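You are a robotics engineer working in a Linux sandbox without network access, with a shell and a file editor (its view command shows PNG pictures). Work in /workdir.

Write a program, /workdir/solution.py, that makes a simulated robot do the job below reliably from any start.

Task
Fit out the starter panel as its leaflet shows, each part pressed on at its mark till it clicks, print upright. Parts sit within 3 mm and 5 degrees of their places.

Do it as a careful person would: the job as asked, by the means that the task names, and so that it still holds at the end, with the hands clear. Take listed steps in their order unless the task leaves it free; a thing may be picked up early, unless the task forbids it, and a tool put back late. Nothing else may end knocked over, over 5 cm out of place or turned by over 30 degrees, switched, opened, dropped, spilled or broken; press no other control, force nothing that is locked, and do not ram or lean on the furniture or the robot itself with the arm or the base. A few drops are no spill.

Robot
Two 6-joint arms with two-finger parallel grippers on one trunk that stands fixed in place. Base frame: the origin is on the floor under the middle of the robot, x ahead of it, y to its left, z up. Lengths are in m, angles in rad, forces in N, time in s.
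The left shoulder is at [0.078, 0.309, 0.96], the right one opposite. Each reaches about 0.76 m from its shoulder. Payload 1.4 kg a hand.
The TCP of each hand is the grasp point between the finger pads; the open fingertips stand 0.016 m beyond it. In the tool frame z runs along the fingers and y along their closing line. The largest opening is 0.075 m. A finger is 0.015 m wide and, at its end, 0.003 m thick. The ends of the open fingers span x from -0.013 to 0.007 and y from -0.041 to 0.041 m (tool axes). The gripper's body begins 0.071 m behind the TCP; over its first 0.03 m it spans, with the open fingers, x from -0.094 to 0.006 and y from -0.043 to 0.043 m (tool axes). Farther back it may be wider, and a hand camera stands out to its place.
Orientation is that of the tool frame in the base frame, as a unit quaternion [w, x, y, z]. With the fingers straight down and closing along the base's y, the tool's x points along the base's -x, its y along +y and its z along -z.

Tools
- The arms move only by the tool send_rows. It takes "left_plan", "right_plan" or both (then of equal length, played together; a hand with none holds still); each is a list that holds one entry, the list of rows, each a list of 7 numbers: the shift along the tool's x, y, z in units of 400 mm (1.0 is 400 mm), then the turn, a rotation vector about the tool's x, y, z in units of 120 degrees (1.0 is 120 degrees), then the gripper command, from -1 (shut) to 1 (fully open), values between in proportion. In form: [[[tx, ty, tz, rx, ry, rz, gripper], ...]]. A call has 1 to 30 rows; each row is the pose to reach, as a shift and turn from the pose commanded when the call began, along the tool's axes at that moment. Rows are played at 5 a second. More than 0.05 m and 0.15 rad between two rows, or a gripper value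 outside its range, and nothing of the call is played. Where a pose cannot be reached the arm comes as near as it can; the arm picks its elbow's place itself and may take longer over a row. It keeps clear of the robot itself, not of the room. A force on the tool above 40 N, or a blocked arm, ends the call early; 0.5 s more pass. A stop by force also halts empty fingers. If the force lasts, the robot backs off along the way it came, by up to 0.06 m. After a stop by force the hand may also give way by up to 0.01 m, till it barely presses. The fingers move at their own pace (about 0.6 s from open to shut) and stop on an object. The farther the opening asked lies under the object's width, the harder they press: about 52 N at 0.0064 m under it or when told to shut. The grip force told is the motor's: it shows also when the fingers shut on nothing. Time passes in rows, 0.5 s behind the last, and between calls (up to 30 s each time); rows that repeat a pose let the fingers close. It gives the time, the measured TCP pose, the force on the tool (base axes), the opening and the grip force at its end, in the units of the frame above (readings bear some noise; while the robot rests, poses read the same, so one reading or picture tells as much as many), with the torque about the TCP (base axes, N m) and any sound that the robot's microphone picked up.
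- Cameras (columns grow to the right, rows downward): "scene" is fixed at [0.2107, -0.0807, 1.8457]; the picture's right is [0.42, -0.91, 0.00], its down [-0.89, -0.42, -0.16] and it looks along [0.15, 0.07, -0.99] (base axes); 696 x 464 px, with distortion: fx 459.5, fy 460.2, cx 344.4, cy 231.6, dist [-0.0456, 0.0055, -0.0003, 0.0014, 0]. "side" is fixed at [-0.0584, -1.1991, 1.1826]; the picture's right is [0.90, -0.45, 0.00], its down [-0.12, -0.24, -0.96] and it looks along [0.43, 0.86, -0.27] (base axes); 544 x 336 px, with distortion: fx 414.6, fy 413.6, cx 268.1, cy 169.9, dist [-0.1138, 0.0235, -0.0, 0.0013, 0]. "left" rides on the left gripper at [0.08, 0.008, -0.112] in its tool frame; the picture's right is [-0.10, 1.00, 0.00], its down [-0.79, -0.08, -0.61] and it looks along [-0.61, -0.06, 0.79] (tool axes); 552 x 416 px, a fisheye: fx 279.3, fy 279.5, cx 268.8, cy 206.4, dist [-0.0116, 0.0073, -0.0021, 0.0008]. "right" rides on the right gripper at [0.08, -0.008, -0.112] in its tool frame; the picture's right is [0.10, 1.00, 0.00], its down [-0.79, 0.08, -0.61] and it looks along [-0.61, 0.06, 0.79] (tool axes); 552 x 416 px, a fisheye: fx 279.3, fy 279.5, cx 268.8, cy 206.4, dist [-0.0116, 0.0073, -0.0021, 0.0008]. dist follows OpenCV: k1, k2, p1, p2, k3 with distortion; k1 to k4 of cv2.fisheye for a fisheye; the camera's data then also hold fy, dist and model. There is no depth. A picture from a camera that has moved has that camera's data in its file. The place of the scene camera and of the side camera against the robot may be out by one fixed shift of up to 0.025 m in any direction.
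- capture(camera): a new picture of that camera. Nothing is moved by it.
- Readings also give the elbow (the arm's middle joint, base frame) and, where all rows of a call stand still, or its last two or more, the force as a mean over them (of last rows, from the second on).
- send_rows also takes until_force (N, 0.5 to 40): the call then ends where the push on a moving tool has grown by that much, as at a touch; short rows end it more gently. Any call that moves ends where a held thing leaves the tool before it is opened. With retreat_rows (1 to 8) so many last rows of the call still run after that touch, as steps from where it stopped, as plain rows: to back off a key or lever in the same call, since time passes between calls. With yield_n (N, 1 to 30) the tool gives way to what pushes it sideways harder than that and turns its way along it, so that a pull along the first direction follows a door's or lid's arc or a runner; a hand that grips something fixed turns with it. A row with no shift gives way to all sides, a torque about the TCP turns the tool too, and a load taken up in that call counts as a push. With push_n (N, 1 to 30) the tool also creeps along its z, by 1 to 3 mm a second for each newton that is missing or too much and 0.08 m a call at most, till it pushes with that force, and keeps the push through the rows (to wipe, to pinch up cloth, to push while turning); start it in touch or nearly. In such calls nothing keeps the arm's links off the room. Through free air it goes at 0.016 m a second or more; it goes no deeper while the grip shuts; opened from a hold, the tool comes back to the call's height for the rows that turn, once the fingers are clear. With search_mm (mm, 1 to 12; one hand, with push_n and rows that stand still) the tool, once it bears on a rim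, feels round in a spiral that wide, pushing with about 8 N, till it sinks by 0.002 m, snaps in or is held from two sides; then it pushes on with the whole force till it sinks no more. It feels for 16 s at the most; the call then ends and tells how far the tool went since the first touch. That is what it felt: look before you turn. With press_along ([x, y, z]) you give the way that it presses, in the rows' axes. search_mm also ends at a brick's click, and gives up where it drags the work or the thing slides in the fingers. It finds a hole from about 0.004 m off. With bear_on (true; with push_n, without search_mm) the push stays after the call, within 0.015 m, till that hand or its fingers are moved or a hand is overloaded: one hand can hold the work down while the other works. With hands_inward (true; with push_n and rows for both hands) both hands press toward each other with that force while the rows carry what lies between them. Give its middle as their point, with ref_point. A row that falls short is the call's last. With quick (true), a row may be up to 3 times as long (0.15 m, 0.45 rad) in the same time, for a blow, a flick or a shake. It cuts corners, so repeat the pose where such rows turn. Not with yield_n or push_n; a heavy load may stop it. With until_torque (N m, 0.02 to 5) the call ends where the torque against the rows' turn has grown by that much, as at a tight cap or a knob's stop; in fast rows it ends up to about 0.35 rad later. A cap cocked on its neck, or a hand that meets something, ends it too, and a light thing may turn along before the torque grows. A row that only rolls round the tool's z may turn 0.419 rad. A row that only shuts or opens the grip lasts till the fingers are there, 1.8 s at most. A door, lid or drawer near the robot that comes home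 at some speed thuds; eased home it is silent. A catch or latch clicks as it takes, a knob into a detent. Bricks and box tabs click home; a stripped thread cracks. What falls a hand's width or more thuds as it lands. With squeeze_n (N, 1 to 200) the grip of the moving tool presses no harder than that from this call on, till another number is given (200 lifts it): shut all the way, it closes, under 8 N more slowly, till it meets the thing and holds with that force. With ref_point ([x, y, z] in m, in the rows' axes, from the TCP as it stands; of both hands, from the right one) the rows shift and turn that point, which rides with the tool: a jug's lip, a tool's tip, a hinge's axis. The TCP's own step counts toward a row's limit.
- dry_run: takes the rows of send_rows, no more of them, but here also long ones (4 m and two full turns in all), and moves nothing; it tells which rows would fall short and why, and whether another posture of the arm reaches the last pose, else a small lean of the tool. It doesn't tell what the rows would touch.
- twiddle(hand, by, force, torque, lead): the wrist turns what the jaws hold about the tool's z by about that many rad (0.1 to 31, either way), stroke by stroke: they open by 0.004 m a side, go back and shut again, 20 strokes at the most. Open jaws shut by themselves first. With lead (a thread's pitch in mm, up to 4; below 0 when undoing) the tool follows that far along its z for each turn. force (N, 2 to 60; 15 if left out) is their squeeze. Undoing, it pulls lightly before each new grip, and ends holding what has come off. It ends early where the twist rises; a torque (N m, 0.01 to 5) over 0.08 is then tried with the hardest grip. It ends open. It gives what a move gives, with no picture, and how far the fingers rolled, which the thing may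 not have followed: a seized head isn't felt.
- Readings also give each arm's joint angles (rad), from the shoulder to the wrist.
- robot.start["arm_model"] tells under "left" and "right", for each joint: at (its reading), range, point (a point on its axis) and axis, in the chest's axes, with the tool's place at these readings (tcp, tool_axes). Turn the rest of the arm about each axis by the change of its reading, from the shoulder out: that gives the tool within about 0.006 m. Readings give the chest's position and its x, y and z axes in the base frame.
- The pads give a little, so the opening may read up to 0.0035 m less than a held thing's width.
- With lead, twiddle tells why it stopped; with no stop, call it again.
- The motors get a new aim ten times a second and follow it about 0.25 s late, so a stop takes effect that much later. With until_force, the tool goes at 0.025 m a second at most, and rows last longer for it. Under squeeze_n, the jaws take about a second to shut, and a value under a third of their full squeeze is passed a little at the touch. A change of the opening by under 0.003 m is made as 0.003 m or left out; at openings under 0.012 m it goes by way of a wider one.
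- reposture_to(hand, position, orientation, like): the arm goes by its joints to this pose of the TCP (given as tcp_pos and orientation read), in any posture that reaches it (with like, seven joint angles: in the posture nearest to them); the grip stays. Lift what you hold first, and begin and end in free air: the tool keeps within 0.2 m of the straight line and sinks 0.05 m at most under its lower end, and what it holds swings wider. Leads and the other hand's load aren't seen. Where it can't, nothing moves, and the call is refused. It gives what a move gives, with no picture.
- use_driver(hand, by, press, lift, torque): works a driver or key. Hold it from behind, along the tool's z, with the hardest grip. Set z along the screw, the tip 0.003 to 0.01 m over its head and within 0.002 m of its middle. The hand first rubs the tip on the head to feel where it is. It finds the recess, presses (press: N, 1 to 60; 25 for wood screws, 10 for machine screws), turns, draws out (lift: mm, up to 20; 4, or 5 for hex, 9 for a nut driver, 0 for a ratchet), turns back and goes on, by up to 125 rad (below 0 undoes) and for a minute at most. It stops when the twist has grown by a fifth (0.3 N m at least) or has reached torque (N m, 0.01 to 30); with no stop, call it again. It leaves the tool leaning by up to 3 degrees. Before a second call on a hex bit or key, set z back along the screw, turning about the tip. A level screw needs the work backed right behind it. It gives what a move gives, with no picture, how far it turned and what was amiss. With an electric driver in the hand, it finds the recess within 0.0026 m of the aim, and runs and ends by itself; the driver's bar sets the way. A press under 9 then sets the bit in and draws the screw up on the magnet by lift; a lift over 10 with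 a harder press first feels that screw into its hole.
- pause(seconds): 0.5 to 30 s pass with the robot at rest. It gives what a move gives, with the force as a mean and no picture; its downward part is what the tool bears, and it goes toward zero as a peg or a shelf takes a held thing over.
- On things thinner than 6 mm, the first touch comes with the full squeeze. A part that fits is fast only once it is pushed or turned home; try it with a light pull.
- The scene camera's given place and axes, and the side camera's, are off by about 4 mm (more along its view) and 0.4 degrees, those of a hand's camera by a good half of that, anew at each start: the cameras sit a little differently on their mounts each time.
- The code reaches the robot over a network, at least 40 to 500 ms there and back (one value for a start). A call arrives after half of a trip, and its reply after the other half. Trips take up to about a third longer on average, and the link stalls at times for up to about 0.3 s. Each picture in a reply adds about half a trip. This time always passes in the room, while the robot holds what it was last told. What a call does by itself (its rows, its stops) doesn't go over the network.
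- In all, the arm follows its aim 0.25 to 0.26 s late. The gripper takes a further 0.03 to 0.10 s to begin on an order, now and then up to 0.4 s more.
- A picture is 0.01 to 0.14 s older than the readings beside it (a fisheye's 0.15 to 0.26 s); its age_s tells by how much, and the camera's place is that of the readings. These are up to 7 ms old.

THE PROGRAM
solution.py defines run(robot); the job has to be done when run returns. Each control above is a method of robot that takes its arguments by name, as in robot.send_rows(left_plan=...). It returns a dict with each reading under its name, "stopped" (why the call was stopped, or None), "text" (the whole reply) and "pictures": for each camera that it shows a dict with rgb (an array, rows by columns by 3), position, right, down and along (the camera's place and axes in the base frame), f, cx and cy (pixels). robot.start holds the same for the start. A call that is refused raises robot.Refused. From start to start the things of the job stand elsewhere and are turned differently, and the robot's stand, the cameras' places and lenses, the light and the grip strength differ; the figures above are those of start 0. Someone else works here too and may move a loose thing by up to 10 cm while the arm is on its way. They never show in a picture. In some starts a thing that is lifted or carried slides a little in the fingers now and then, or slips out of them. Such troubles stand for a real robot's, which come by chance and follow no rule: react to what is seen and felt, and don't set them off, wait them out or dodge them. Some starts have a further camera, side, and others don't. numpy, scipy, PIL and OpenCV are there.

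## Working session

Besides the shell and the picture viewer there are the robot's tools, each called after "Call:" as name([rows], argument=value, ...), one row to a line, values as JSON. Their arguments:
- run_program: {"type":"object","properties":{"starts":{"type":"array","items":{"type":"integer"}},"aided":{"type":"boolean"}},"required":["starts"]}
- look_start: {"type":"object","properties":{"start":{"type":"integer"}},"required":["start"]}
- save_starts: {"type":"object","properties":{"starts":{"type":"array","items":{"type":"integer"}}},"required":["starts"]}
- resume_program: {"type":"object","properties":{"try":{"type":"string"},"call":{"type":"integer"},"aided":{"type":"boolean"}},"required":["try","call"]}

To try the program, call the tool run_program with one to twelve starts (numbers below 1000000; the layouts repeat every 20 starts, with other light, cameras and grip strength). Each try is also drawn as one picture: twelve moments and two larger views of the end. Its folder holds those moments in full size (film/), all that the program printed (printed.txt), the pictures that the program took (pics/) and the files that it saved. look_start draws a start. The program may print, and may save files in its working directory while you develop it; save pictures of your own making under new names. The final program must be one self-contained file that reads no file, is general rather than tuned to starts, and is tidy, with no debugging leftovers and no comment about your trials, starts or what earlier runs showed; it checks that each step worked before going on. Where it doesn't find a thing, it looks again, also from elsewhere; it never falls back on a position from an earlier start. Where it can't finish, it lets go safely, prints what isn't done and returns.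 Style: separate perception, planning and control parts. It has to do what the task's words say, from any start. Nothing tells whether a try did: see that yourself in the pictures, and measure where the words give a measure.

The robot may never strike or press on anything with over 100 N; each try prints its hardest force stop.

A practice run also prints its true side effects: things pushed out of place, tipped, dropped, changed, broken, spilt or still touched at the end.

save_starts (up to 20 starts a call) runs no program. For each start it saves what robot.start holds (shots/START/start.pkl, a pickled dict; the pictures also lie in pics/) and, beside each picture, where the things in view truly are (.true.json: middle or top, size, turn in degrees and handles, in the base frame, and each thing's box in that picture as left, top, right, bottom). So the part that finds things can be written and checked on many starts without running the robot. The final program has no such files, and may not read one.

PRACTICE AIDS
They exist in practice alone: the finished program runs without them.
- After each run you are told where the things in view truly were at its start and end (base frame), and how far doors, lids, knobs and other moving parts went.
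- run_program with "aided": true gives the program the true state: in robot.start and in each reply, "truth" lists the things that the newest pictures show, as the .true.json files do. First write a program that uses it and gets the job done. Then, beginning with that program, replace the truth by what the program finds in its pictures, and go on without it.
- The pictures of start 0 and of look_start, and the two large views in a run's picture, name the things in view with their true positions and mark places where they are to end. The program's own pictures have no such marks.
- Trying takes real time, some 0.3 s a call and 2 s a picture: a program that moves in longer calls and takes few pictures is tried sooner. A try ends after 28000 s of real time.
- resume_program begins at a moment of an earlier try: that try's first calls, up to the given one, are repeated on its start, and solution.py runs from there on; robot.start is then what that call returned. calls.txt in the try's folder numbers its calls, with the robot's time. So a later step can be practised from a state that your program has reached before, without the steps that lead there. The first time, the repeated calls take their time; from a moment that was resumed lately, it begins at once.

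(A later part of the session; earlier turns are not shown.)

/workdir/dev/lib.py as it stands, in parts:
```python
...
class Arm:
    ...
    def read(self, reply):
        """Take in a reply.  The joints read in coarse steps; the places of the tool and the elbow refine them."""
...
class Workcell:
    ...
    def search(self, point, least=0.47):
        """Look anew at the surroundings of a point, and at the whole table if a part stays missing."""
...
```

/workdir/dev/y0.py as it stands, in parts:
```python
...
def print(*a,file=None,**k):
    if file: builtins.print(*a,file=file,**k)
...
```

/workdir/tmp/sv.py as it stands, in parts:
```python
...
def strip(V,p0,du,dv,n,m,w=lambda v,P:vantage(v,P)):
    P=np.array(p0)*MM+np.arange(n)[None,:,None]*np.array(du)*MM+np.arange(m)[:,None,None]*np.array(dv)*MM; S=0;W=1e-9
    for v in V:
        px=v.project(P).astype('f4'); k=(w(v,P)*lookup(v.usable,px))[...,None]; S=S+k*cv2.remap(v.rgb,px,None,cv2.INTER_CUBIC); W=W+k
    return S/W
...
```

```bash
cd /workdir && cat src/k_arm.py src/c_kit.py
```

```text
# =============================================================================
# Control: one arm, steered by its joints
# =============================================================================

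class Setback(Exception):
    """A step went wrong in a way that a fresh look and another attempt may mend."""


class Ear:
    """Counts the parts that were heard to click home, less those that were heard to pop off."""

    def __init__(self):
        self.count = 0

    def listen(self, reply):
        for sound in re.findall("snap|click|pop", str(reply.get("heard"))):
            self.count += -1 if sound == "pop" else 1


class Lag:
    """How far ahead of the soft, sticky joints their aims have to be; learnt from moves through free air.

    The unknowns, six of each: the joints' friction, their droop, and an offset of the commanded pose."""

    FRICTION = np.array([3.5, 5.5, 7, 9.5, 10.5, 11]) * 0.001
    SIGMA = np.r_[0.3 * FRICTION, [0.003] * 6, [0.7 * MM] * 3, [0.002] * 3]
    FRICTION_BY_LOAD = np.array([0.1, 0.125, 0.1, 0.08, 0.11, 0.1])
    DROOP_BY_WEIGHT = np.array([0, 0.03, 0, 0, 0.06, 0])

    def __init__(self, kinematics):
        self.kinematics = kinematics
        self.values, self.covariance = np.r_[self.FRICTION, np.zeros(12)], np.diag(self.SIGMA ** 2)

    def _slopes(self, q, direction):
        jacobian = self.kinematics.jacobian(within_ranges(q), PAD)
        return np.c_[np.diag(direction), np.eye(6), np.linalg.pinv(jacobian)]

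    def lead(self, q, direction, torques):
        """For joints to move in these directions (0: to rest easy) while they put these torques on a load."""
        weight = self.kinematics.weight_torques(q)
        effort = torques - self.DROOP_BY_WEIGHT * weight + direction * self.FRICTION_BY_LOAD * np.abs(weight - torques)
        return self._slopes(q, direction) @ self.values + effort / JOINT_STIFFNESS

    def learn(self, q, direction, surprise):
        slopes, surprise = self._slopes(q, direction)[direction != 0], surprise[direction != 0]
        noise = (slopes[:, 12:] * self.SIGMA[12:] ** 2) @ slopes[:, 12:].T + 0.0015 ** 2 * np.eye(len(slopes))
        self.covariance += np.diag((0.07 * self.SIGMA) ** 2)
        spread = slopes @ self.covariance @ slopes.T
        misfit = surprise @ np.linalg.solve(spread + noise, surprise)
        gain = self.covariance @ slopes.T @ np.linalg.inv(spread + noise * max(misfit / 12, 1) ** 2)
        self.values += gain @ surprise
        self.covariance -= gain @ slopes @ self.covariance


class Arm:
    """Sends rows that make the joints follow given angles."""

    REST = np.zeros(6)

    def __init__(self, robot, hand, ear):
        self.robot, self.hand, self.ear = robot, hand, ear
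        self.kinematics = Kinematics(hand)
        self.lag, self.calibration, self.correction = Lag(self.kinematics), None, pose()
        self.q, self.drift, self.torques = np.zeros((3, 6))
        self.read(robot.start)
        self.aim, self.adrift, self.opening, self.burden = self.q, True, FULL_GAP, 0.0

    def read(self, reply):
        """Take in a reply.  The joints read in coarse steps; the places of the tool and the elbow refine them."""
        w, *xyz = reply[self.hand + "_orientation"]
        self.told = pose(Rotation.from_quat([*xyz, w]).as_matrix(), reply[self.hand + "_tcp_pos"])
        q = self.kinematics.refine(np.delete(reply[self.hand + "_joint angles"], 2), self.told[:3, 3], reply[self.hand + "_elbow"])
        self.drift = np.clip(self.drift + (q - self.q) / 0.002, -1, 1)
        self.q, self.gap = q, reply[self.hand + "_finger_gap"]
        self.ear.listen(reply)

    @property
    def tool(self):
        """The tool's pose in the world, as corrected by the last picture."""
        return self.correction @ self.calibration.tool(self.q, self.drift, self.torques)

    @property
    def centred(self):
        """The readings with each joint in the middle of its play."""
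        return self.q - self._play(self.q, self.drift)

    def joints(self, tool):
        return self.calibration.joints(inverse(self.correction) @ tool)

    def jacobian(self, point):
        return self.calibration.jacobian(self.q, point)

    def _play(self, q, direction):
        return self.calibration.true_angles(q) - self.calibration.true_angles(q, direction) if self.calibration else 0

    def _aim(self, q, direction):
        lifting = self.burden * self.kinematics.jacobian(q, PAD)[2]
        return q + self._play(q, direction) + self.lag.lead(q, direction, self.torques + lifting)

    def _resume(self):
        """Command the pose that the arm has, so that rows count from a known pose again.  Close to the robot's own
        body this is refused, and the arm stays adrift till a later move."""
        q, T = self.q, self.kinematics.forward(self.q)
        x, y, z, w = Rotation.from_matrix(T[:3, :3]).as_quat().tolist()
        with contextlib.suppress(self.robot.Refused):
            self.read(self.robot.reposture_to(hand=self.hand, position=T[:3, 3].tolist(), orientation=[w, x, y, z],
                                              like=np.insert(q, 2, 0).tolist()))
            self.aim, self.adrift = q, False
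        note(*["  ADRIFT"] * self.adrift)

    def _send(self, aims, pace=1.0):
        """Lead the joints' aims through these angles, at that share of the top speed."""
        if self.adrift:
            self._resume()
        steps, last = [], self.aim
        for aim in map(within_ranges, aims):
            poses = self.kinematics.forward(np.linspace(last, aim, 9))
            moves = np.linalg.inv(poses[:-1]) @ poses[1:]
            size = max(np.linalg.norm(moves[:, :3, 3], axis=1).max() / 0.046,
                       np.linalg.norm(rotvec(moves[:, :3, :3]), axis=1).max() / 0.135)
            steps += list(np.linspace(last, aim, int(8 * size / pace) + 2)[1:])
            last = aim
        for first in range(0, len(steps), 20):
            chunk = steps[first:first + 20]
            moves = inverse(self.kinematics.forward(self.aim)) @ self.kinematics.forward(chunk)
            rows = np.c_[moves[:, :3, 3] / 0.4, rotvec(moves[:, :3, :3]) / np.radians(120),
                         np.full(len(chunk), np.clip(2 * self.opening / FULL_GAP - 1, -1, 1))]
            try:
                reply = self.robot.send_rows(**{self.hand + "_plan": [rows.tolist()]})
            except self.robot.Refused as refusal:
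                raise Setback(f"the {self.hand} arm refused a move: {refusal}") from None
            self.read(reply)
            self.aim = chunk[-1]
            if reply["stopped"] or any("out of reach" in key for key in reply):
                self.aim, self.adrift, self.torques = self.q, True, self.REST
                raise Setback(f"the {self.hand} arm fell short: {reply['stopped'] or 'out of reach'}")

    def follow(self, waypoints, pace=1.0):
        """Move through free air along these readings."""
        self.torques = self.REST
        aims, last = [], self.centred
        for q in waypoints:
            travel = q - last
            direction = np.clip(travel / 0.004, -1, 1)
            under_way = last + travel * min(0.03 / (np.abs(travel).max() + 1e-9), 0.3)
            aims += [self._aim(under_way, direction), self._aim(q, direction)]
            last = q
        self._send(aims + aims[-1:] * 2, pace)
        note(follow=(self.hand, last - travel, last, self.aim, self.q))
        note("f%.1f" % (apart(self.kinematics.forward(last), self.kinematics.forward(self.centred))[0] * 1000), end=" ")
        if np.abs(travel).max() > 0.2 and not self.adrift:
            self.lag.learn(last, direction * (np.abs(travel) > 0.015), last - self.centred)

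    def _step(self, step, urge=0.0, pace=1.0):
        """Move some joints a little, with an extra urge against sticking, while the others rest."""
        before = self.centred
        self._send([self._aim(before + step + urge * np.sign(step), np.sign(step))] * 2, pace)
        note(nudge=(self.hand, before, before + step, self.aim, self.centred))
        return (self.centred - before) * np.sign(step) < 0.4 * np.abs(step)

    def steer(self, tool, tolerance, limit=5 * MM, point=PAD, weights=PLAIN_WEIGHTS):
        """Go slowly to a nearby pose, till a point of the tool frame misses its place by a weighted twist this small."""
        q, urge = self.joints(tool), np.zeros(6)
        if np.abs(q - self.q).max() > 0.7:
            raise Setback(f"the {self.hand} hand's goal has moved too far")
        if self.torques.any() or np.linalg.norm(PLAIN_WEIGHTS @ self.jacobian(point) @ (q - self.centred)) > 6 * MM:
            self.follow([q], 0.35)
        for enough in [tolerance] * 6 + [max(tolerance, 3 * MM)] * 4:
            jacobian = weights @ self.jacobian(point)
            error = jacobian @ (q - self.centred)
            step = plan_nudge(jacobian, error)
            note("%.1f" % (np.linalg.norm(error) * 1000), end=" ")
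            if not enough < np.linalg.norm(error) < 15 * MM or not step.any() or urge.max() > 0.007:
                break
            urge += 0.0025 * self._step(step, urge)
        if np.linalg.norm(jacobian @ (q - self.centred)) > limit:
            self.adrift = True
            raise Setback(f"something is in the way of the {self.hand} hand")

    def lower(self, point, height):
        """Lower a point of the tool frame by the shoulder alone, so that its way there is certain."""
        step = SHOULDER * max(height / -self.jacobian(point)[2, 1], LEAST_STEPS[1])
        if self._step(step).any():
            self._step(step, 0.005)

    def stir(self, point, offset):
        """Urge a point of the tool frame round a place beside it in a narrowing spiral, so lightly that anything stops it."""
        spiral = np.r_[0.3, 0.65, np.linspace(1, 0, 38)] * np.exp(1j * np.linspace(0, 7 * np.pi, 40))
        jacobian = self.jacobian(point)[:2]
        compliance = jacobian * LIGHT_JOINTS / JOINT_STIFFNESS
        forces = 1.3 * np.c_[spiral.real, spiral.imag] + np.clip(np.linalg.solve(compliance @ jacobian.T, offset), -1, 1)
        steps = forces @ compliance
        directions = np.sign(np.diff(steps, axis=0, prepend=0))
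        self._send([self._aim(self.centred + step, direction) for step, direction in zip(steps, directions)])

    def press(self, point, force):
        """Bear with this force (world axes) on what a point of the tool frame rests on.  The shoulder sinks first,
        so that friction keeps the point in place while the other joints take up their play."""
        jacobian, start = self.jacobian(point), self.centred + 0.012 * SHOULDER * (not self.torques.any())
        aims = [] if self.torques.any() else [self._aim(start, SHOULDER)] * 3
        before = self.calibration.true_angles(self.q, self.drift, self.torques)
        self.torques = force @ jacobian[:3]
        give = self.calibration.true_angles(self.q, self.drift, self.torques) - before
        sink = max(jacobian[2] @ give, 0) / -jacobian[2, 1] + 0.002
        self._send(aims + [self._aim(start + sink * SHOULDER, SHOULDER)] * 2, 0.3)
        note(nudge=(self.hand, start, start + sink * SHOULDER, self.aim, self.centred))

    def relax(self):
        self.torques = self.REST
        self._step(self.REST, pace=0.3)

    def grip(self, opening):
        if self.torques.any():
            self.relax()
        self.opening = opening
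        self._send([self._aim(self.centred, self.REST)] * 5)


# =============================================================================
# The kit.  The world frame is the panel's: the origin in the middle of the plate's
# face, x to the right along the rails, y towards the leaflet, z up.  A part's frame
# is the same when it sits upright, with the origin under its middle.
# =============================================================================

RAIL_Y, RAIL_SEAT, FIXED_STOP = 72, 0.4, (-94.4, -84.8)
BOARD_Z, TABLE_Z = -7.8 * MM, -16.8 * MM
SIDES = (-1, 1)


class Kind:
    """A kind of part; a symmetric one has no print and is the same when turned half round about its z."""

    def __init__(self, name, solids, patches=(), words=()):
        self.name, self.shape, self.symmetric = name, Shape(solids, patches), not words
        self.printed = Shape(solids, list(patches) + list(words))
        self.weight = 12500 * sum(np.diff(bounds, axis=0).prod() for _, bounds in solids)


class Part(Body):
    """One part.  `step` is the step that it has been fitted for, `facing` sums up the evidence that its pose has the
    print the right way round, `tried` lists the tool poses at which it was to be taken or pressed so far, `visited`
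    the poses it has been taken from, and `balked` the spots on which it wouldn't go down since it was last taken."""

    def __init__(self, kind, T):
        super().__init__(kind.shape, T)
        self.kind, self.step, self.facing = kind, None, 0.0
        self.tried, self.visited, self.balked = [], [], []

    @property
    def print_known(self):
        return self.kind.symmetric or self.facing > 2


def rail_body(paint, width, length, height):
    """A housing on two feet that straddle the rail."""
    return [box(paint, width, length, (6.5, height))] + [
        box(paint, width, (side * 18, side * length / 2), (0, 6.5)) for side in SIDES]


def wire_holes(places, length, height, size):
    return [box("ink", around(x, size), (side * length / 2, side * (length / 2 - 1)), around(height, size))
            for x in places for side in SIDES]


def breaker(name, poles, toggle):
    width = 17.65 * len(poles)
    return Kind(name,
                rail_body("white", width, 80, 46) + [
                    box("white", width, 44.6, (46, 67.2)), box(toggle, width - 5.3, (-14.9, -7.3), (67.2, 73.8))],
                wire_holes(poles, 80, 34.5, 7.5) + [box("black", around(x, 10), (-17, 0.9), (66, 67.2)) for x in poles],
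                [box("grey", 13, (12.5, 16), (66, 67.2))])


def terminal(paint, label):
    return Kind(paint + " terminal", rail_body(paint, 11.8, 49.8, 35.8) + [box(paint, 11.8, 17.8, (35.8, 42.1))],
                [box(label, 9.6, 12.6, (41, 42.1))])


WIDE_BREAKER = breaker("wide breaker", (-17.7, 0, 17.7), "red")
NARROW_BREAKER = breaker("narrow breaker", (0,), "black")
TIMER = Kind("timer",
             rail_body("navy", 21.8, 80, 45.8) + [
                 box("navy", 21.8, 44.6, (45.8, 66.9)), box("white", 13.5, around(7.5, 13), (66.9, 70.2))],
             wire_holes((-5, 5), 80, 36, 6), [box("grey", 17, (-14.5, -10), (66, 66.9))])
CONTACTOR = Kind("contactor",
                 rail_body("black", 44.8, 76, 29.9) + [
                     box("light", 44.8, 76, (29.9, 53.9)), box("light", 44.8, 45.9, (53.9, 74)),
                     box("blue", 24, 17.5, (74, 78.8))],
                 wire_holes((-16.6, -5.5, 5.5, 16.6), 76, 43, 6),
                 [box("slate", around(x, 7), (16, 20.3), (73, 74)) for x in (-15.4, -5.1, 5.1, 15.4)]
                 + [box("slate", x, (-18.8, -14.3), (73, 74)) for x in ((-16, 4), (6, 9), (11.3, 15.8))])
OVERLOAD = Kind("overload relay",
                rail_body("slate", 44.8, 72, 47.7) + [
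                    box("light", 44.8, 42, (47.7, 70)), box("blue", around(-11, 12), around(3, 12), (70, 72.8)),
                    box("red", around(6.7, 7), around(7.6, 7), (70, 72.8)),
                    box("blue", around(15.4, 7), around(7.6, 7), (70, 72.8))],
                words=[box("slate", 33, (-14.5, -10.5), (69, 70))])
SOCKET = Kind("relay socket", rail_body("black", 26.9, 58, 19.8) + [box("black", 26.9, 32, (19.8, 29.9))],
              [box("slot", around(side * 6.5, 2.6), 21, (29, 29.9)) for side in SIDES])
CONTACT_BLOCK = Kind("contact block", [box("black", 43.9, 46, (0, 23.8)), box("black", 43.9, 19.8, (23.8, 32.3))],
                     [box("white", 35, 12.7, (31, 32.3))])
RELAY = Kind("orange relay", [box("orange", 20.4, 26.6, (9.9, 41)), box("black", 20.4, 26.6, (6.2, 9.9)),
                              box("unknown", 13.4, 20, (0, 6.2))])
GREY_TERMINAL, BLUE_TERMINAL = terminal("grey", "white"), terminal("blue", "white")
GREEN_TERMINAL = terminal("green", "yellow")
END_STOP = Kind("end stop", rail_body("black", 9.5, 47.8, 32.4), [box("light", 4.6, 4.6, (32, 32.4))])
COVER = Kind("duct cover", [box("duct", 190, 29.6, (8.4, 10))] + [
    box("duct", 190, (side * 12.8, side * 14.8), (0, 8.4)) for side in SIDES])


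# A step of the leaflet: the part's kind and place, and the height over that place at which it meets the rim of
# what it goes on.
Step = collections.namedtuple("Step", "kind seat rim")


def rail_steps(y, *places):
    return [Step(kind, shift(np.array([x, y, RAIL_SEAT]) * MM), 6.9 * MM) for kind, x in places]


def step_on(base, kind, height, rim):
    return Step(kind, next(step.seat for step in STEPS if step.kind is base) @ shift(height * MM * Z), rim * MM)


STEPS = rail_steps(RAIL_Y, (WIDE_BREAKER, -57.8), (NARROW_BREAKER, -22.0), (NARROW_BREAKER, -3.8), (TIMER, 16.7),
                   (SOCKET, 41.8), (END_STOP, 60.7))
STEPS += rail_steps(-RAIL_Y, (CONTACTOR, -61.8), (OVERLOAD, -16.2), (GREY_TERMINAL, 12.9), (GREY_TERMINAL, 25.5),
                    (GREY_TERMINAL, 38.1), (BLUE_TERMINAL, 50.7), (GREEN_TERMINAL, 63.3), (END_STOP, 74.6))
STEPS += [step_on(CONTACTOR, CONTACT_BLOCK, 74, 4.8), step_on(SOCKET, RELAY, 23.8, 6.1),
          Step(COVER, shift(21.6 * MM * Z), 8.4 * MM)]

MARKS = {1: (-84.1, -31.1, -13.0, 5.3, 28.0, 55.6, 65.6), -1: (-84.0, -38.9, 6.7, 19.4, 31.9, 44.5, 57.2, 69.6, 79.7)}


def panel_shape():
    """The plate with its printed marks, two rails with their fixed stops, and the toothed duct."""
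    solids = [box("steel", 219, 251.2, (-3, 0)), box("unknown", 207, 239, (-30, -0.5)), box("slate", 190, 24.6, (0, 1.5))]
    patches, lines = [], []
    for side in SIDES:
        y, marks = side * RAIL_Y, MARKS[side]
        solids += [box("steel", 200, around(y, 26.4), (0, 0.9)), box("black", FIXED_STOP, around(y, 47.5), (1, 33.2)),
                   box("slate", 190, (side * 11, side * 12.3), (0, 6.5)),
                   box("unknown", 190, (side * 11, side * 12.3), (6.5, 30))]
        patches += [box("ink", around(-62.1 + 25 * k, 13.7), around(y, 5), (0.5, 0.9)) for k in range(6)]
        for edge in SIDES:
            solids += [box("steel", 200, (y + edge * 12.4, y + edge * 13.2), (0, 6.3)),
                       box("steel", 200, (y + edge * 12.4, y + edge * 17.3), (6.3, 7.3))]
            lines += [((marks[0], y + edge * 41.7, 0), (marks[-1], y + edge * 41.7, 0))]
            lines += [((x, y + edge * 20, 0), (x, y + edge * 40, 0)) for x in marks]
    return Shape(solids, patches, lines, spacing=5 * MM)


PANEL = Body(panel_shape(), pose())
BOARD = Body(Shape([box("wood", 740, (-195, 135), (-16.8, -7.8))], spacing=12 * MM), pose())
TABLE = Body(Shape([box("table", 3000, 3000, (-60, -16.8))], spacing=1), pose())
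LEAFLET = Shape([box("paper", 420, (0, 2), (0, 297)), box("unknown", 330, (2, 110), (0, 200))], spacing=12 * MM)
HALF_TURN = pose(about(Z, 180))
ATTITUDES = [np.eye(3)] + [about(axis, angle) for axis in (Y, X) for angle in (90, -90)] + [about(X, 180)]
```

```bash
cd /workdir && grep -n "HARDEST_PRESS" src/*.py; ls runs | tail -20; grep -h -A2 "F31" runs/030*/out.txt | cut -c1-150 | head -120
```

```text
src/i_regrasp.py:9:HARDEST_PRESS = 31.0
src/i_regrasp.py:55:            aims = q - HARDEST_PRESS * calibration.jacobian(q, PAD)[:, 2] / JOINT_STIFFNESS
src/l_skills.py:309:        for force in np.linspace(12, HARDEST_PRESS, 4):
028_start180
028_start186
028_start195
028_start196
029_start158
029_start160
029_start177
029_start85
030_start300
030_start301
030_start303
030_start305
030_start306
030_start308
030_start310
030_start312
030_start313
030_start315
030_start317
030_start318
   F31 [ -1.6   1.2  -0.6 -18.    8.8  -8.9]
   click at [ -2.    0.8 -24.7]
f2.0     #489 m0.86 e1.5      confirm relay socket 0.70 moved 0.3 0.7
--
   F31 [  2.5  -0.3  -1.3 -11.5 -12.   -4.2]
    #660 m0.87 e0.5   stuck [  3.8  -0.2  -0.9 -12.2 -13.9  -4. ] bias 0.0
f1.4    pull 15 rose 16.0
--
   F31 [-0.3  0.9 -1.2 -8.9 -4.5  0.3]
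   click at [ -5.9  -2.1 -24.7]
f1.4     #684 m0.87 e0.7      confirm overload relay 0.78 moved 1.2 1.2
--
   F31 [-0.5  1.  -2.1 -7.7 -1.4  2.7]
   click at [ -0.7   0.8 -24.7]
f1.1     #1152 m0.90 e0.9      confirm contact block 0.86 moved 1.1 0.1
--
   F31 [ -1.3   1.7  -1.3 -14.7   4.1   2.1]
   click at [ -0.4   0.3 -24.7]
f0.8     #1251 m0.87 e1.4      confirm duct cover 0.80 moved 0.6 0.5
--
   F31 [ -0.3  -2.6  -0.8 -19.2   2.5  -6.9]
   click at [ -0.6  -0.6 -24.7]
f0.2     #255 m0.87 e0.8      confirm narrow breaker 0.68 moved 1.3 0.5
--
   F31 [ -1.8  -1.2   0.1 -12.9  13.6   6. ]
   click at [ -0.3   1.7 -24.7]
f2.3     #362 m0.87 e0.8      confirm relay socket 0.79 moved 0.4 0.6
--
   F31 [ 1.5 -0.4 -1.5 -3.6  4.6 -0.3]
   click at [  0.4  -1.2 -24.7]
f3.4     #422 m0.87 e0.6      confirm contactor 0.78 moved 0.5 0.3
--
   F31 [  2.9  -0.8   0.4 -22.6 -23.7   0.3]
   click at [ -1.9  -0.6 -24.6]
f1.6     #451 m0.84 e0.6      confirm overload relay 0.78 moved 1.0 1.3
--
   F31 [  5.1  -1.6  -2.8   0.2  -1.4 -13.1]
   click at [ -2.   -0.5 -24.6]
f1.7     #621 m0.82 e1.6      confirm grey terminal 0.61 moved 0.6 0.6
--
   F31 [  1.3  -2.3   0.4 -21.7 -11.8   3.6]
   click at [ -0.5   0.6 -24.7]
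f0.5     #916 m0.89 e0.4      confirm contact block 0.83 moved 0.8 0.3
--
   F31 [ -1.   -1.4  -2.8 -22.3  13.8  -5.6]
   click at [  1.8   1.6 -24.7]
f0.8     #241 m0.85 e1.4      confirm timer 0.69 moved 0.5 0.7
--
   F31 [  0.6  -0.1  -1.1 -18.6  -9.6 -15.8]
    #318 m0.76 e1.0   stuck [  1.2  -0.3   0.1 -22.5 -10.4 -15.5] bias 0.0
f2.6    pull 15 rose 16.6
--
   F31 [ -0.5  -0.2  -1.4 -25.4  -0.1   1.2]
   click at [  1.1  -0.  -24.6]
f0.8     #374 m0.87 e0.9      confirm contactor 0.78 moved 1.2 1.2
--
   F31 [ -1.9  -0.3  -2.3 -16.3  12.6   5.9]
    #686 m0.85 e0.8   stuck [ -0.1  -0.3  -0.4 -14.4   8.8   6.7] bias 0.0
f10.5    pull 15 rose 4.7
--
   F31 [ -1.4  -0.7  -2.3 -22.2  15.6  12. ]
f1.5    pull 50 rose 50.7
f4.0     #699 m0.86 e1.1      load ['0.50', '0.51', '0.77'] [ -9.4  -0.4   2.2   1.1 403.1   2.3]
--
   F31 [-3.5  0.6 -2.4 -1.3 28.2 17.3]
   click at [  1.3   0.4 -24.7]
f1.4     #744 m0.83 e1.0      confirm blue terminal 0.79 moved 0.4 1.0
--
   F31 [ -0.8  -1.   -3.1 -29.5  11.6  -7.1]
    #903 m0.86 e0.7   stuck [  0.2  -0.4  -0.9 -28.1   8.3  -9.1] bias 0.0
f9.3    pull 15 rose 5.9
--
   F31 [ -0.2  -1.6  -7.4 -32.6  13.9  -8.1]
   !! 911 {'heard': 'snap'} None
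   click at [ -0.2   0.6 -31. ]
--
   F31 [  0.1  -0.6   1.8 -10.6  -1.7  -0.5]
    #951 m0.94 e1.2   stuck [-0.3 -0.2  4.6 -6.9  0.9 -0.4] bias 0.0
f1.1    pull 15 rose 14.7
--
   F31 [  1.7   1.8  -3.3 -12.3 -13.8  -3.6]
   click at [  0.3  -0.6 -24.7]
f0.8     #975 m0.90 e0.7      confirm contact block 0.86 moved 1.5 0.5
--
   F31 [-0.3  0.1 -2.1 -8.9 10.3 -0.6]
   click at [ -0.8   1.4 -24.7]
f0.2     #331 m0.85 e1.3      confirm relay socket 0.83 moved 0.3 0.5
--
   F31 [ -1.1  -1.1  -1.9 -17.5  11.9  -2.9]
   click at [  1.9   0.7 -24.6]
f1.3     #470 m0.87 e0.7      confirm overload relay 0.68 moved 0.5 0.6
--
   F31 [  0.8  -0.7  -2.8 -14.1   4.7   0.7]
   click at [  0.2   1.5 -24.7]
f0.9     #1010 m0.90 e1.2      confirm duct cover 0.84 moved 0.4 0.3
--
   F31 [ 3.4  3.3  3.8 -1.2 -9.9 14.1]
    #125 m0.84 e2.7   stuck [ 0.6  2.3  6.4 -4.6 -0.7 16.3] bias 0.0
f1.2    pull 15 rose 14.0
--
   F31 [-1.  -0.1 -1.  -8.4 14.2  4.8]
    #438 m0.58 e1.4   stuck [ 0.9  0.  -0.4 -5.3  2.   2.1] bias 0.0
f2.7    pull 15 rose 12.7
--
   F31 [-0.2  0.2 -1.4 -6.1 12.1 -3.5]
   click at [  0.2  -1.1 -24.6]
f0.9     #530 m0.88 e0.7      confirm contactor 0.82 moved 0.5 0.7
--
   F31 [ 2.6 -1.6 -3.  -3.6  6.1  8.6]
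   click at [ -2.1   0.1 -24.6]
f0.7     #629 m0.85 e0.6      confirm grey terminal 0.00 moved 0.0 0.0
--
   F31 [ 1.8 -1.7 -2.8  2.4  7.9  8.4]
   click at [ -0.8   0.1 -24.6]
f0.4     #928 m0.85 e1.8      confirm green terminal 0.64 moved 0.6 0.9
--
   F31 [ -1.   -1.7  -2.6 -20.2  21.1   1.4]
   click at [  1.7   2.  -24.7]
f1.0     #1037 m0.85 e1.1      confirm contact block 0.80 moved 1.2 0.7
--
```

```bash
cd /workdir && cat > tmp/z1.py <<'E'
import glob,re,numpy as np
for f in sorted(glob.glob('/workdir/runs/0[23][0-9]*/out.txt')):
    if int(f.split('/')[3][:3])<26: continue
    L=open(f).read().split('\n')
    for i,l in enumerate(L):
        m=re.search(r'F31 \[(.*)\]',l)
        if not m: continue
        v=np.array(m.group(1).split(),float)
        nxt=' '.join(x.strip() for x in L[i+1:i+3])
        if 'click at' in L[i+1] and '-24.' in L[i+1]: continue
        if v[2]>1.5: print(f.split('/')[3],v[:3],nxt[:130])
E
python tmp/z1.py
```

```text
026_start72 [-0.7 -2.1  5.8] #555 m0.82 e1.2   stuck [-1.1 -2.   5.4  6.6 11.1 32.2] bias 0.0 f1.0     #557 m0.83 e1.0      load ['0.80', '0.80', '0.80'] [-0. 
026_start72 [-0.2 -1.6  6.4] #607 m0.81 e0.9   stuck [-0.4 -2.3  5.7 -3.8  3.2  8.7] bias -4.0 f1.7     #609 m0.82 e1.1      load ['0.79', '0.79', '0.79'] [-0.
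027_start140 [-2.7  0.9  2. ] #250 m0.86 e2.5   stuck [  1.1   3.5   5.3 -25.7  -3.9 -11.1] bias 0.0 f8.1    pull 15 rose 22.8
027_start140 [-2.6  1.1  2.5] #362 m0.86 e2.8   stuck [  1.6   2.4   5.  -41.4   5.4 -19.5] bias 0.0 f20.5    pull 15 rose -4.9
027_start140 [-1.1 -3.4  3.7] f92.2    pull 50 rose 27.1 f4.5     #377 m0.85 e2.3      load ['0.44', '0.56', '0.63'] [ -3.5   0.2   2.9 -14.6 -10.9 -10.8]
027_start140 [-1.7  1.4  1.6] #638 m0.82 e1.7   stuck [  0.5   2.5   4.9 -32.4  -5.8   4. ] bias 0.0 f8.1    pull 15 rose 22.4
027_start140 [-1.6  0.7  1.9] #672 m0.82 e1.6   stuck [  0.5   2.3   5.  -22.3  -1.2  -7.5] bias 0.0 f3.5    pull 15 rose 17.6
027_start145 [4.4 3.  3.4] #213 m0.80 e2.0   stuck [ 2.4  3.   5.4 -4.6 -5.1  3.3] bias 0.0 f1.0    pull 15 rose 14.5
027_start145 [3.1 4.4 4.4] #244 m0.80 e1.6   stuck [ 0.8  3.7  5.7 -8.4  4.6  4.6] bias 0.0 f11.8    pull 15 rose 25.6
027_start145 [2.4 0.4 2.3] #645 m0.79 e2.0   stuck [ 2.2  2.7  4.9  0.1  5.  -1. ] bias 0.0 f1.2    pull 15 rose 14.6
027_start150 [ 2.2 -0.4  3.5] #1101 m0.73 e2.5   stuck [ -0.4   2.9   7.3 -14.8   7.9   4.6] bias 0.0 f0.6    pull 15 rose 14.6
027_start155 [-0.3  0.7  6.7] !! 277 {} stopped in row 5 (right hand): the arm was blocked; the commanded pose is now the measured one SETBACK the right arm fel
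027_start155 [1.9 0.7 3.6] #856 m0.82 e1.2   stuck [  1.6   2.1   5.2 -42.1   2.8  13.1] bias 0.0 f5.0    pull 15 rose 18.9
027_start155 [-0.4  2.5  5.3] #1205 m0.85 e2.1   stuck [ -1.2   4.2   7.8 -11.5   3.1   6.6] bias 0.0 f0.3    pull 15 rose 15.0
027_start155 [-1.   1.2  4.2] #1223 m0.81 e2.1   stuck [ -2.7   3.1   7.3 -14.3  -1.9   8.4] bias 0.0 f0.9    pull 15 rose 14.6
027_start156 [0.3 2.2 4.5] #1262 m0.89 e1.5   stuck [1.3 3.  7.4 6.8 6.1 3.1] bias 0.0 f0.6    pull 15 rose 14.6
027_start166 [2.3 1.  2.1] #1196 m0.90 e2.2   stuck [ 0.5  1.5  5.  -1.7 -0.2 -8.7] bias 0.0 f4.4    pull 15 rose 19.2
027_start166 [3.3 2.5 2.3] #1216 m0.89 e1.9   stuck [ 0.4  3.4  5.1  5.6 -0.7 -4.3] bias 0.0 f2.8    pull 15 rose 17.5
027_start166 [5.5 1.4 1.6] #1238 m0.90 e1.8   stuck [  2.    2.6   4.9   1.5   3.3 -13.7] bias 0.0 f0.7    pull 15 rose 15.2
027_start166 [3.4 1.8 2.4] #1301 m0.90 e2.0   stuck [ 0.5  2.   5.1 -8.6  4.   3.6] bias 0.0 f0.8    pull 15 rose 15.5
027_start166 [3.1 3.5 1.7] #1330 m0.89 e2.0   stuck [ 0.7  4.1  4.8 -9.2 -4.4 -0.6] bias 0.0 f1.4    pull 15 rose 15.5
027_start166 [3.9 1.1 2.4] #1383 m0.89 e1.2   stuck [  0.6   2.    4.6 -13.6   4.2   4. ] bias 0.0 f2.1    pull 15 rose 16.8
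027_start175 [-2.4 -0.4  8.2] #402 m0.84 e2.0   stuck [  1.6   1.6   6.  -54.5  -1.4 -46.1] bias 0.0 f2.3    pull 15 rose 16.8
027_start175 [-0.7 -1.1  2.2] #1062 m0.89 e0.5   stuck [ -0.9   0.5   3.3 -10.   -7.1   7.3] bias 0.0 f0.5    pull 15 rose 15.2
027_start175 [-0.  -2.1  2.1] #1147 m0.91 e0.6   stuck [ -0.7  -1.5   3.  -12.7  -3.8   1.4] bias 0.0 f0.4    pull 15 rose 14.6
027_start175 [-2.8 -1.1  2.3] #1189 m0.83 e1.5   stuck [-1.6 -0.3  3.5 -9.   8.6  2.4] bias 0.0 f2.8    pull 15 rose 17.7
027_start175 [-2.7 -0.6  2.2] #1208 m0.83 e1.2   stuck [ -2.2   0.5   3.3 -10.5   3.2   2.2] bias 0.0 f4.3    pull 15 rose 17.7
027_start175 [-0.4 -2.2  2.4] #1225 m0.83 e0.6   stuck [  0.7  -0.6   3.2 -13.8   9.4  -0.8] bias 0.0 f0.2    pull 15 rose 15.1
027_start175 [-3.2 -2.2  2.2] #1243 m0.84 e1.1   stuck [-2.3 -0.9  3.3 -7.2 13.   3.7] bias 0.0 f1.1    pull 15 rose 14.4
027_start176 [-3.3  3.3  7.4] #310 m0.81 e2.1   stuck [ -0.3   2.2   6.4  -9.7   5.9 -13.9] bias 0.0 f5.7    pull 15 rose 20.0
028_start162 [3.6 1.4 2.6] !! 236 {'heard': 'snap'} None f1.1     #239 m0.80 e1.1      confirm narrow breaker 0.64 moved 2.2 1.6
028_start162 [ 1.8 -1.8  2.6] #775 m0.93 e1.7   stuck [  0.5  -0.5   4.3 -11.5  -8.7  -1.2] bias 0.0 f1.2    pull 15 rose 16.2
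028_start164 [-1.8 -4.   5.5] #768 m0.81 e1.2   stuck [ 1.2 -2.7  3.1 51.2 15.3 58.7] bias 0.0 f2.4    pull 15 rose 13.3
028_start169 [ 0.6 -1.5  2.2] #1062 m0.89 e0.6   stuck [  0.3  -0.7   3.5 -15.9  -2.1   2.6] bias 0.0 f1.3    pull 15 rose 13.7
028_start169 [-4.5  1.5 12.6] #1117 m0.78 e1.6   stuck [-2.4  1.9 11.8 -4.1 35.   8. ] bias 0.0 f1.3    pull 15 rose 15.9
028_start169 [-5.1 -0.4 10.1] #1145 m0.81 e0.3   stuck [-3.5  0.7 11.9 -4.2 18.8 17.9] bias 0.0 f0.7    pull 15 rose 14.8
028_start169 [-2.5  2.2 12.3] #1174 m0.79 e1.2   stuck [ 0.5  1.6 11.9 -9.6 28.6  1.1] bias 0.0 f0.7    pull 15 rose 15.6
028_start169 [-4.2  2.4 12. ] #1203 m0.78 e0.3   stuck [-3.7  3.4 12.  -3.6 34.  12. ] bias 0.0 f1.5    pull 15 rose 14.0
028_start169 [-5.2  0.6 12.2] #1232 m0.80 e0.6   stuck [-1.3  0.7 12.2 -9.5 33.6 21.4] bias 0.0 f2.6    pull 15 rose 17.0
028_start171 [ 1.2 -1.5  2.8] #833 m0.91 e1.4   stuck [  0.5  -0.1   4.  -14.9  -4.3   3. ] bias 0.0 f0.8    pull 15 rose 14.3
028_start171 [ 0.7 -2.5  2.6] #863 m0.91 e1.5   stuck [-0.1 -0.7  3.9 -2.9 -7.1  2.4] bias 0.0 f1.0    pull 15 rose 14.1
028_start171 [ 0.1 -0.9  3.4] #878 m0.89 e1.7   stuck [ 1.4 -0.7  3.9 -9.  -2.9 -1.9] bias 0.0 f1.1    pull 15 rose 14.3
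028_start171 [ 2.2 -2.3  3.1] #905 m0.91 e0.9   stuck [-1.5 -0.2  3.9 -0.  -6.5  1.5] bias 0.0 f0.9    pull 15 rose 14.3
028_start171 [ 1.7 -3.   3.7] #923 m0.91 e1.3   stuck [  3.   -1.5   4.1 -15.7  -8.    2.4] bias 0.0 f0.4    pull 15 rose 14.7
028_start171 [ 2.8 -1.4  2.3] #965 m0.91 e1.4   stuck [  1.3  -0.7   3.6 -13.9 -10.3   0.3] bias 0.0 f0.7    pull 15 rose 14.5
028_start180 [ 0.8 -2.7  4.2] #555 m0.80 e2.1   stuck [  2.   -2.1   5.9 -20.7  -5.9   9.4] bias 0.0 f5.2    pull 15 rose 18.4
028_start180 [0.5 1.1 2.6] #590 m0.74 e1.8   stuck [  1.    3.1   5.2 -18.2   3.3  -5.1] bias 0.0 f4.2    pull 15 rose 18.1
028_start180 [-2.2 -2.5  1.7] #1272 m0.86 e2.3   stuck [ -0.1  -1.5   3.4 -12.2  13.6  -7.2] bias 0.0 f3.1    pull 15 rose 11.9
028_start186 [-1.4 -1.7  2. ] #1107 m0.72 e2.1   stuck [  0.2  -0.5   5.3 -10.8  -6.    5.6] bias 0.0 f3.7    pull 15 rose 11.5
028_start195 [-1.9  0.3  8.1] #402 m0.81 e1.7   stuck [ -0.6   2.3   6.8 -18.   12.  -13.2] bias 0.0 f5.3    pull 15 rose 19.6
028_start195 [-2.3 -2.5  5.3] #1134 m0.78 e0.7   stuck [ -0.6  -1.7   7.6 -16.    8.4  -1.9] bias 0.0 f1.2    pull 15 rose 14.2
028_start196 [-4.2  1.   5.5] #1130 m0.83 e2.3   stuck [ -0.4  -1.4   3.4 -20.4   2.1  -3.5] bias 0.0 f3.7    pull 15 rose 11.4
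028_start196 [-3.3 -0.1  4.7] #1154 m0.83 e2.3   stuck [ -0.5  -0.9   3.4 -11.3   9.2  -7.1] bias 0.6 f2.1    pull 15 rose 13.8
030_start303 [ 0.1 -0.6  1.8] #951 m0.94 e1.2   stuck [-0.3 -0.2  4.6 -6.9  0.9 -0.4] bias 0.0 f1.1    pull 15 rose 14.7
030_start306 [3.4 3.3 3.8] #125 m0.84 e2.7   stuck [ 0.6  2.3  6.4 -4.6 -0.7 16.3] bias 0.0 f1.2    pull 15 rose 14.0
030_start310 [-0.2  0.9  2.8] #191 m0.85 e1.1   stuck [ 3.9 -0.4 -2.  -9.8  1.4  1.5] bias 0.0 f3.6    pull 15 rose 12.3
030_start313 [-0.6 -2.   6.3] !! 1131 {'heard': 'snap'} stopped in row 3 (right hand): the force on the tool passed its limit at 71 N (the readings are from aft
030_start315 [-1.8 -0.6 10.4] #1055 m0.83 e0.8   stuck [ -0.1   1.4   9.8 -14.9  19.1   6.1] bias 0.0 f1.3    pull 15 rose 15.2
030_start317 [0.6 1.  2.9] #1052 m0.91 e1.2   stuck [  1.7   1.9   5.1 -25.9   5.5  -5.1] bias 0.0 f4.0    pull 15 rose 18.2
030_start318 [ 1.2 -0.4  3.3] #1032 m0.91 e0.7   stuck [ 0.  -0.2  4.4 -9.6  2.3  0.6] bias 0.0 f0.8    pull 15 rose 14.5
```

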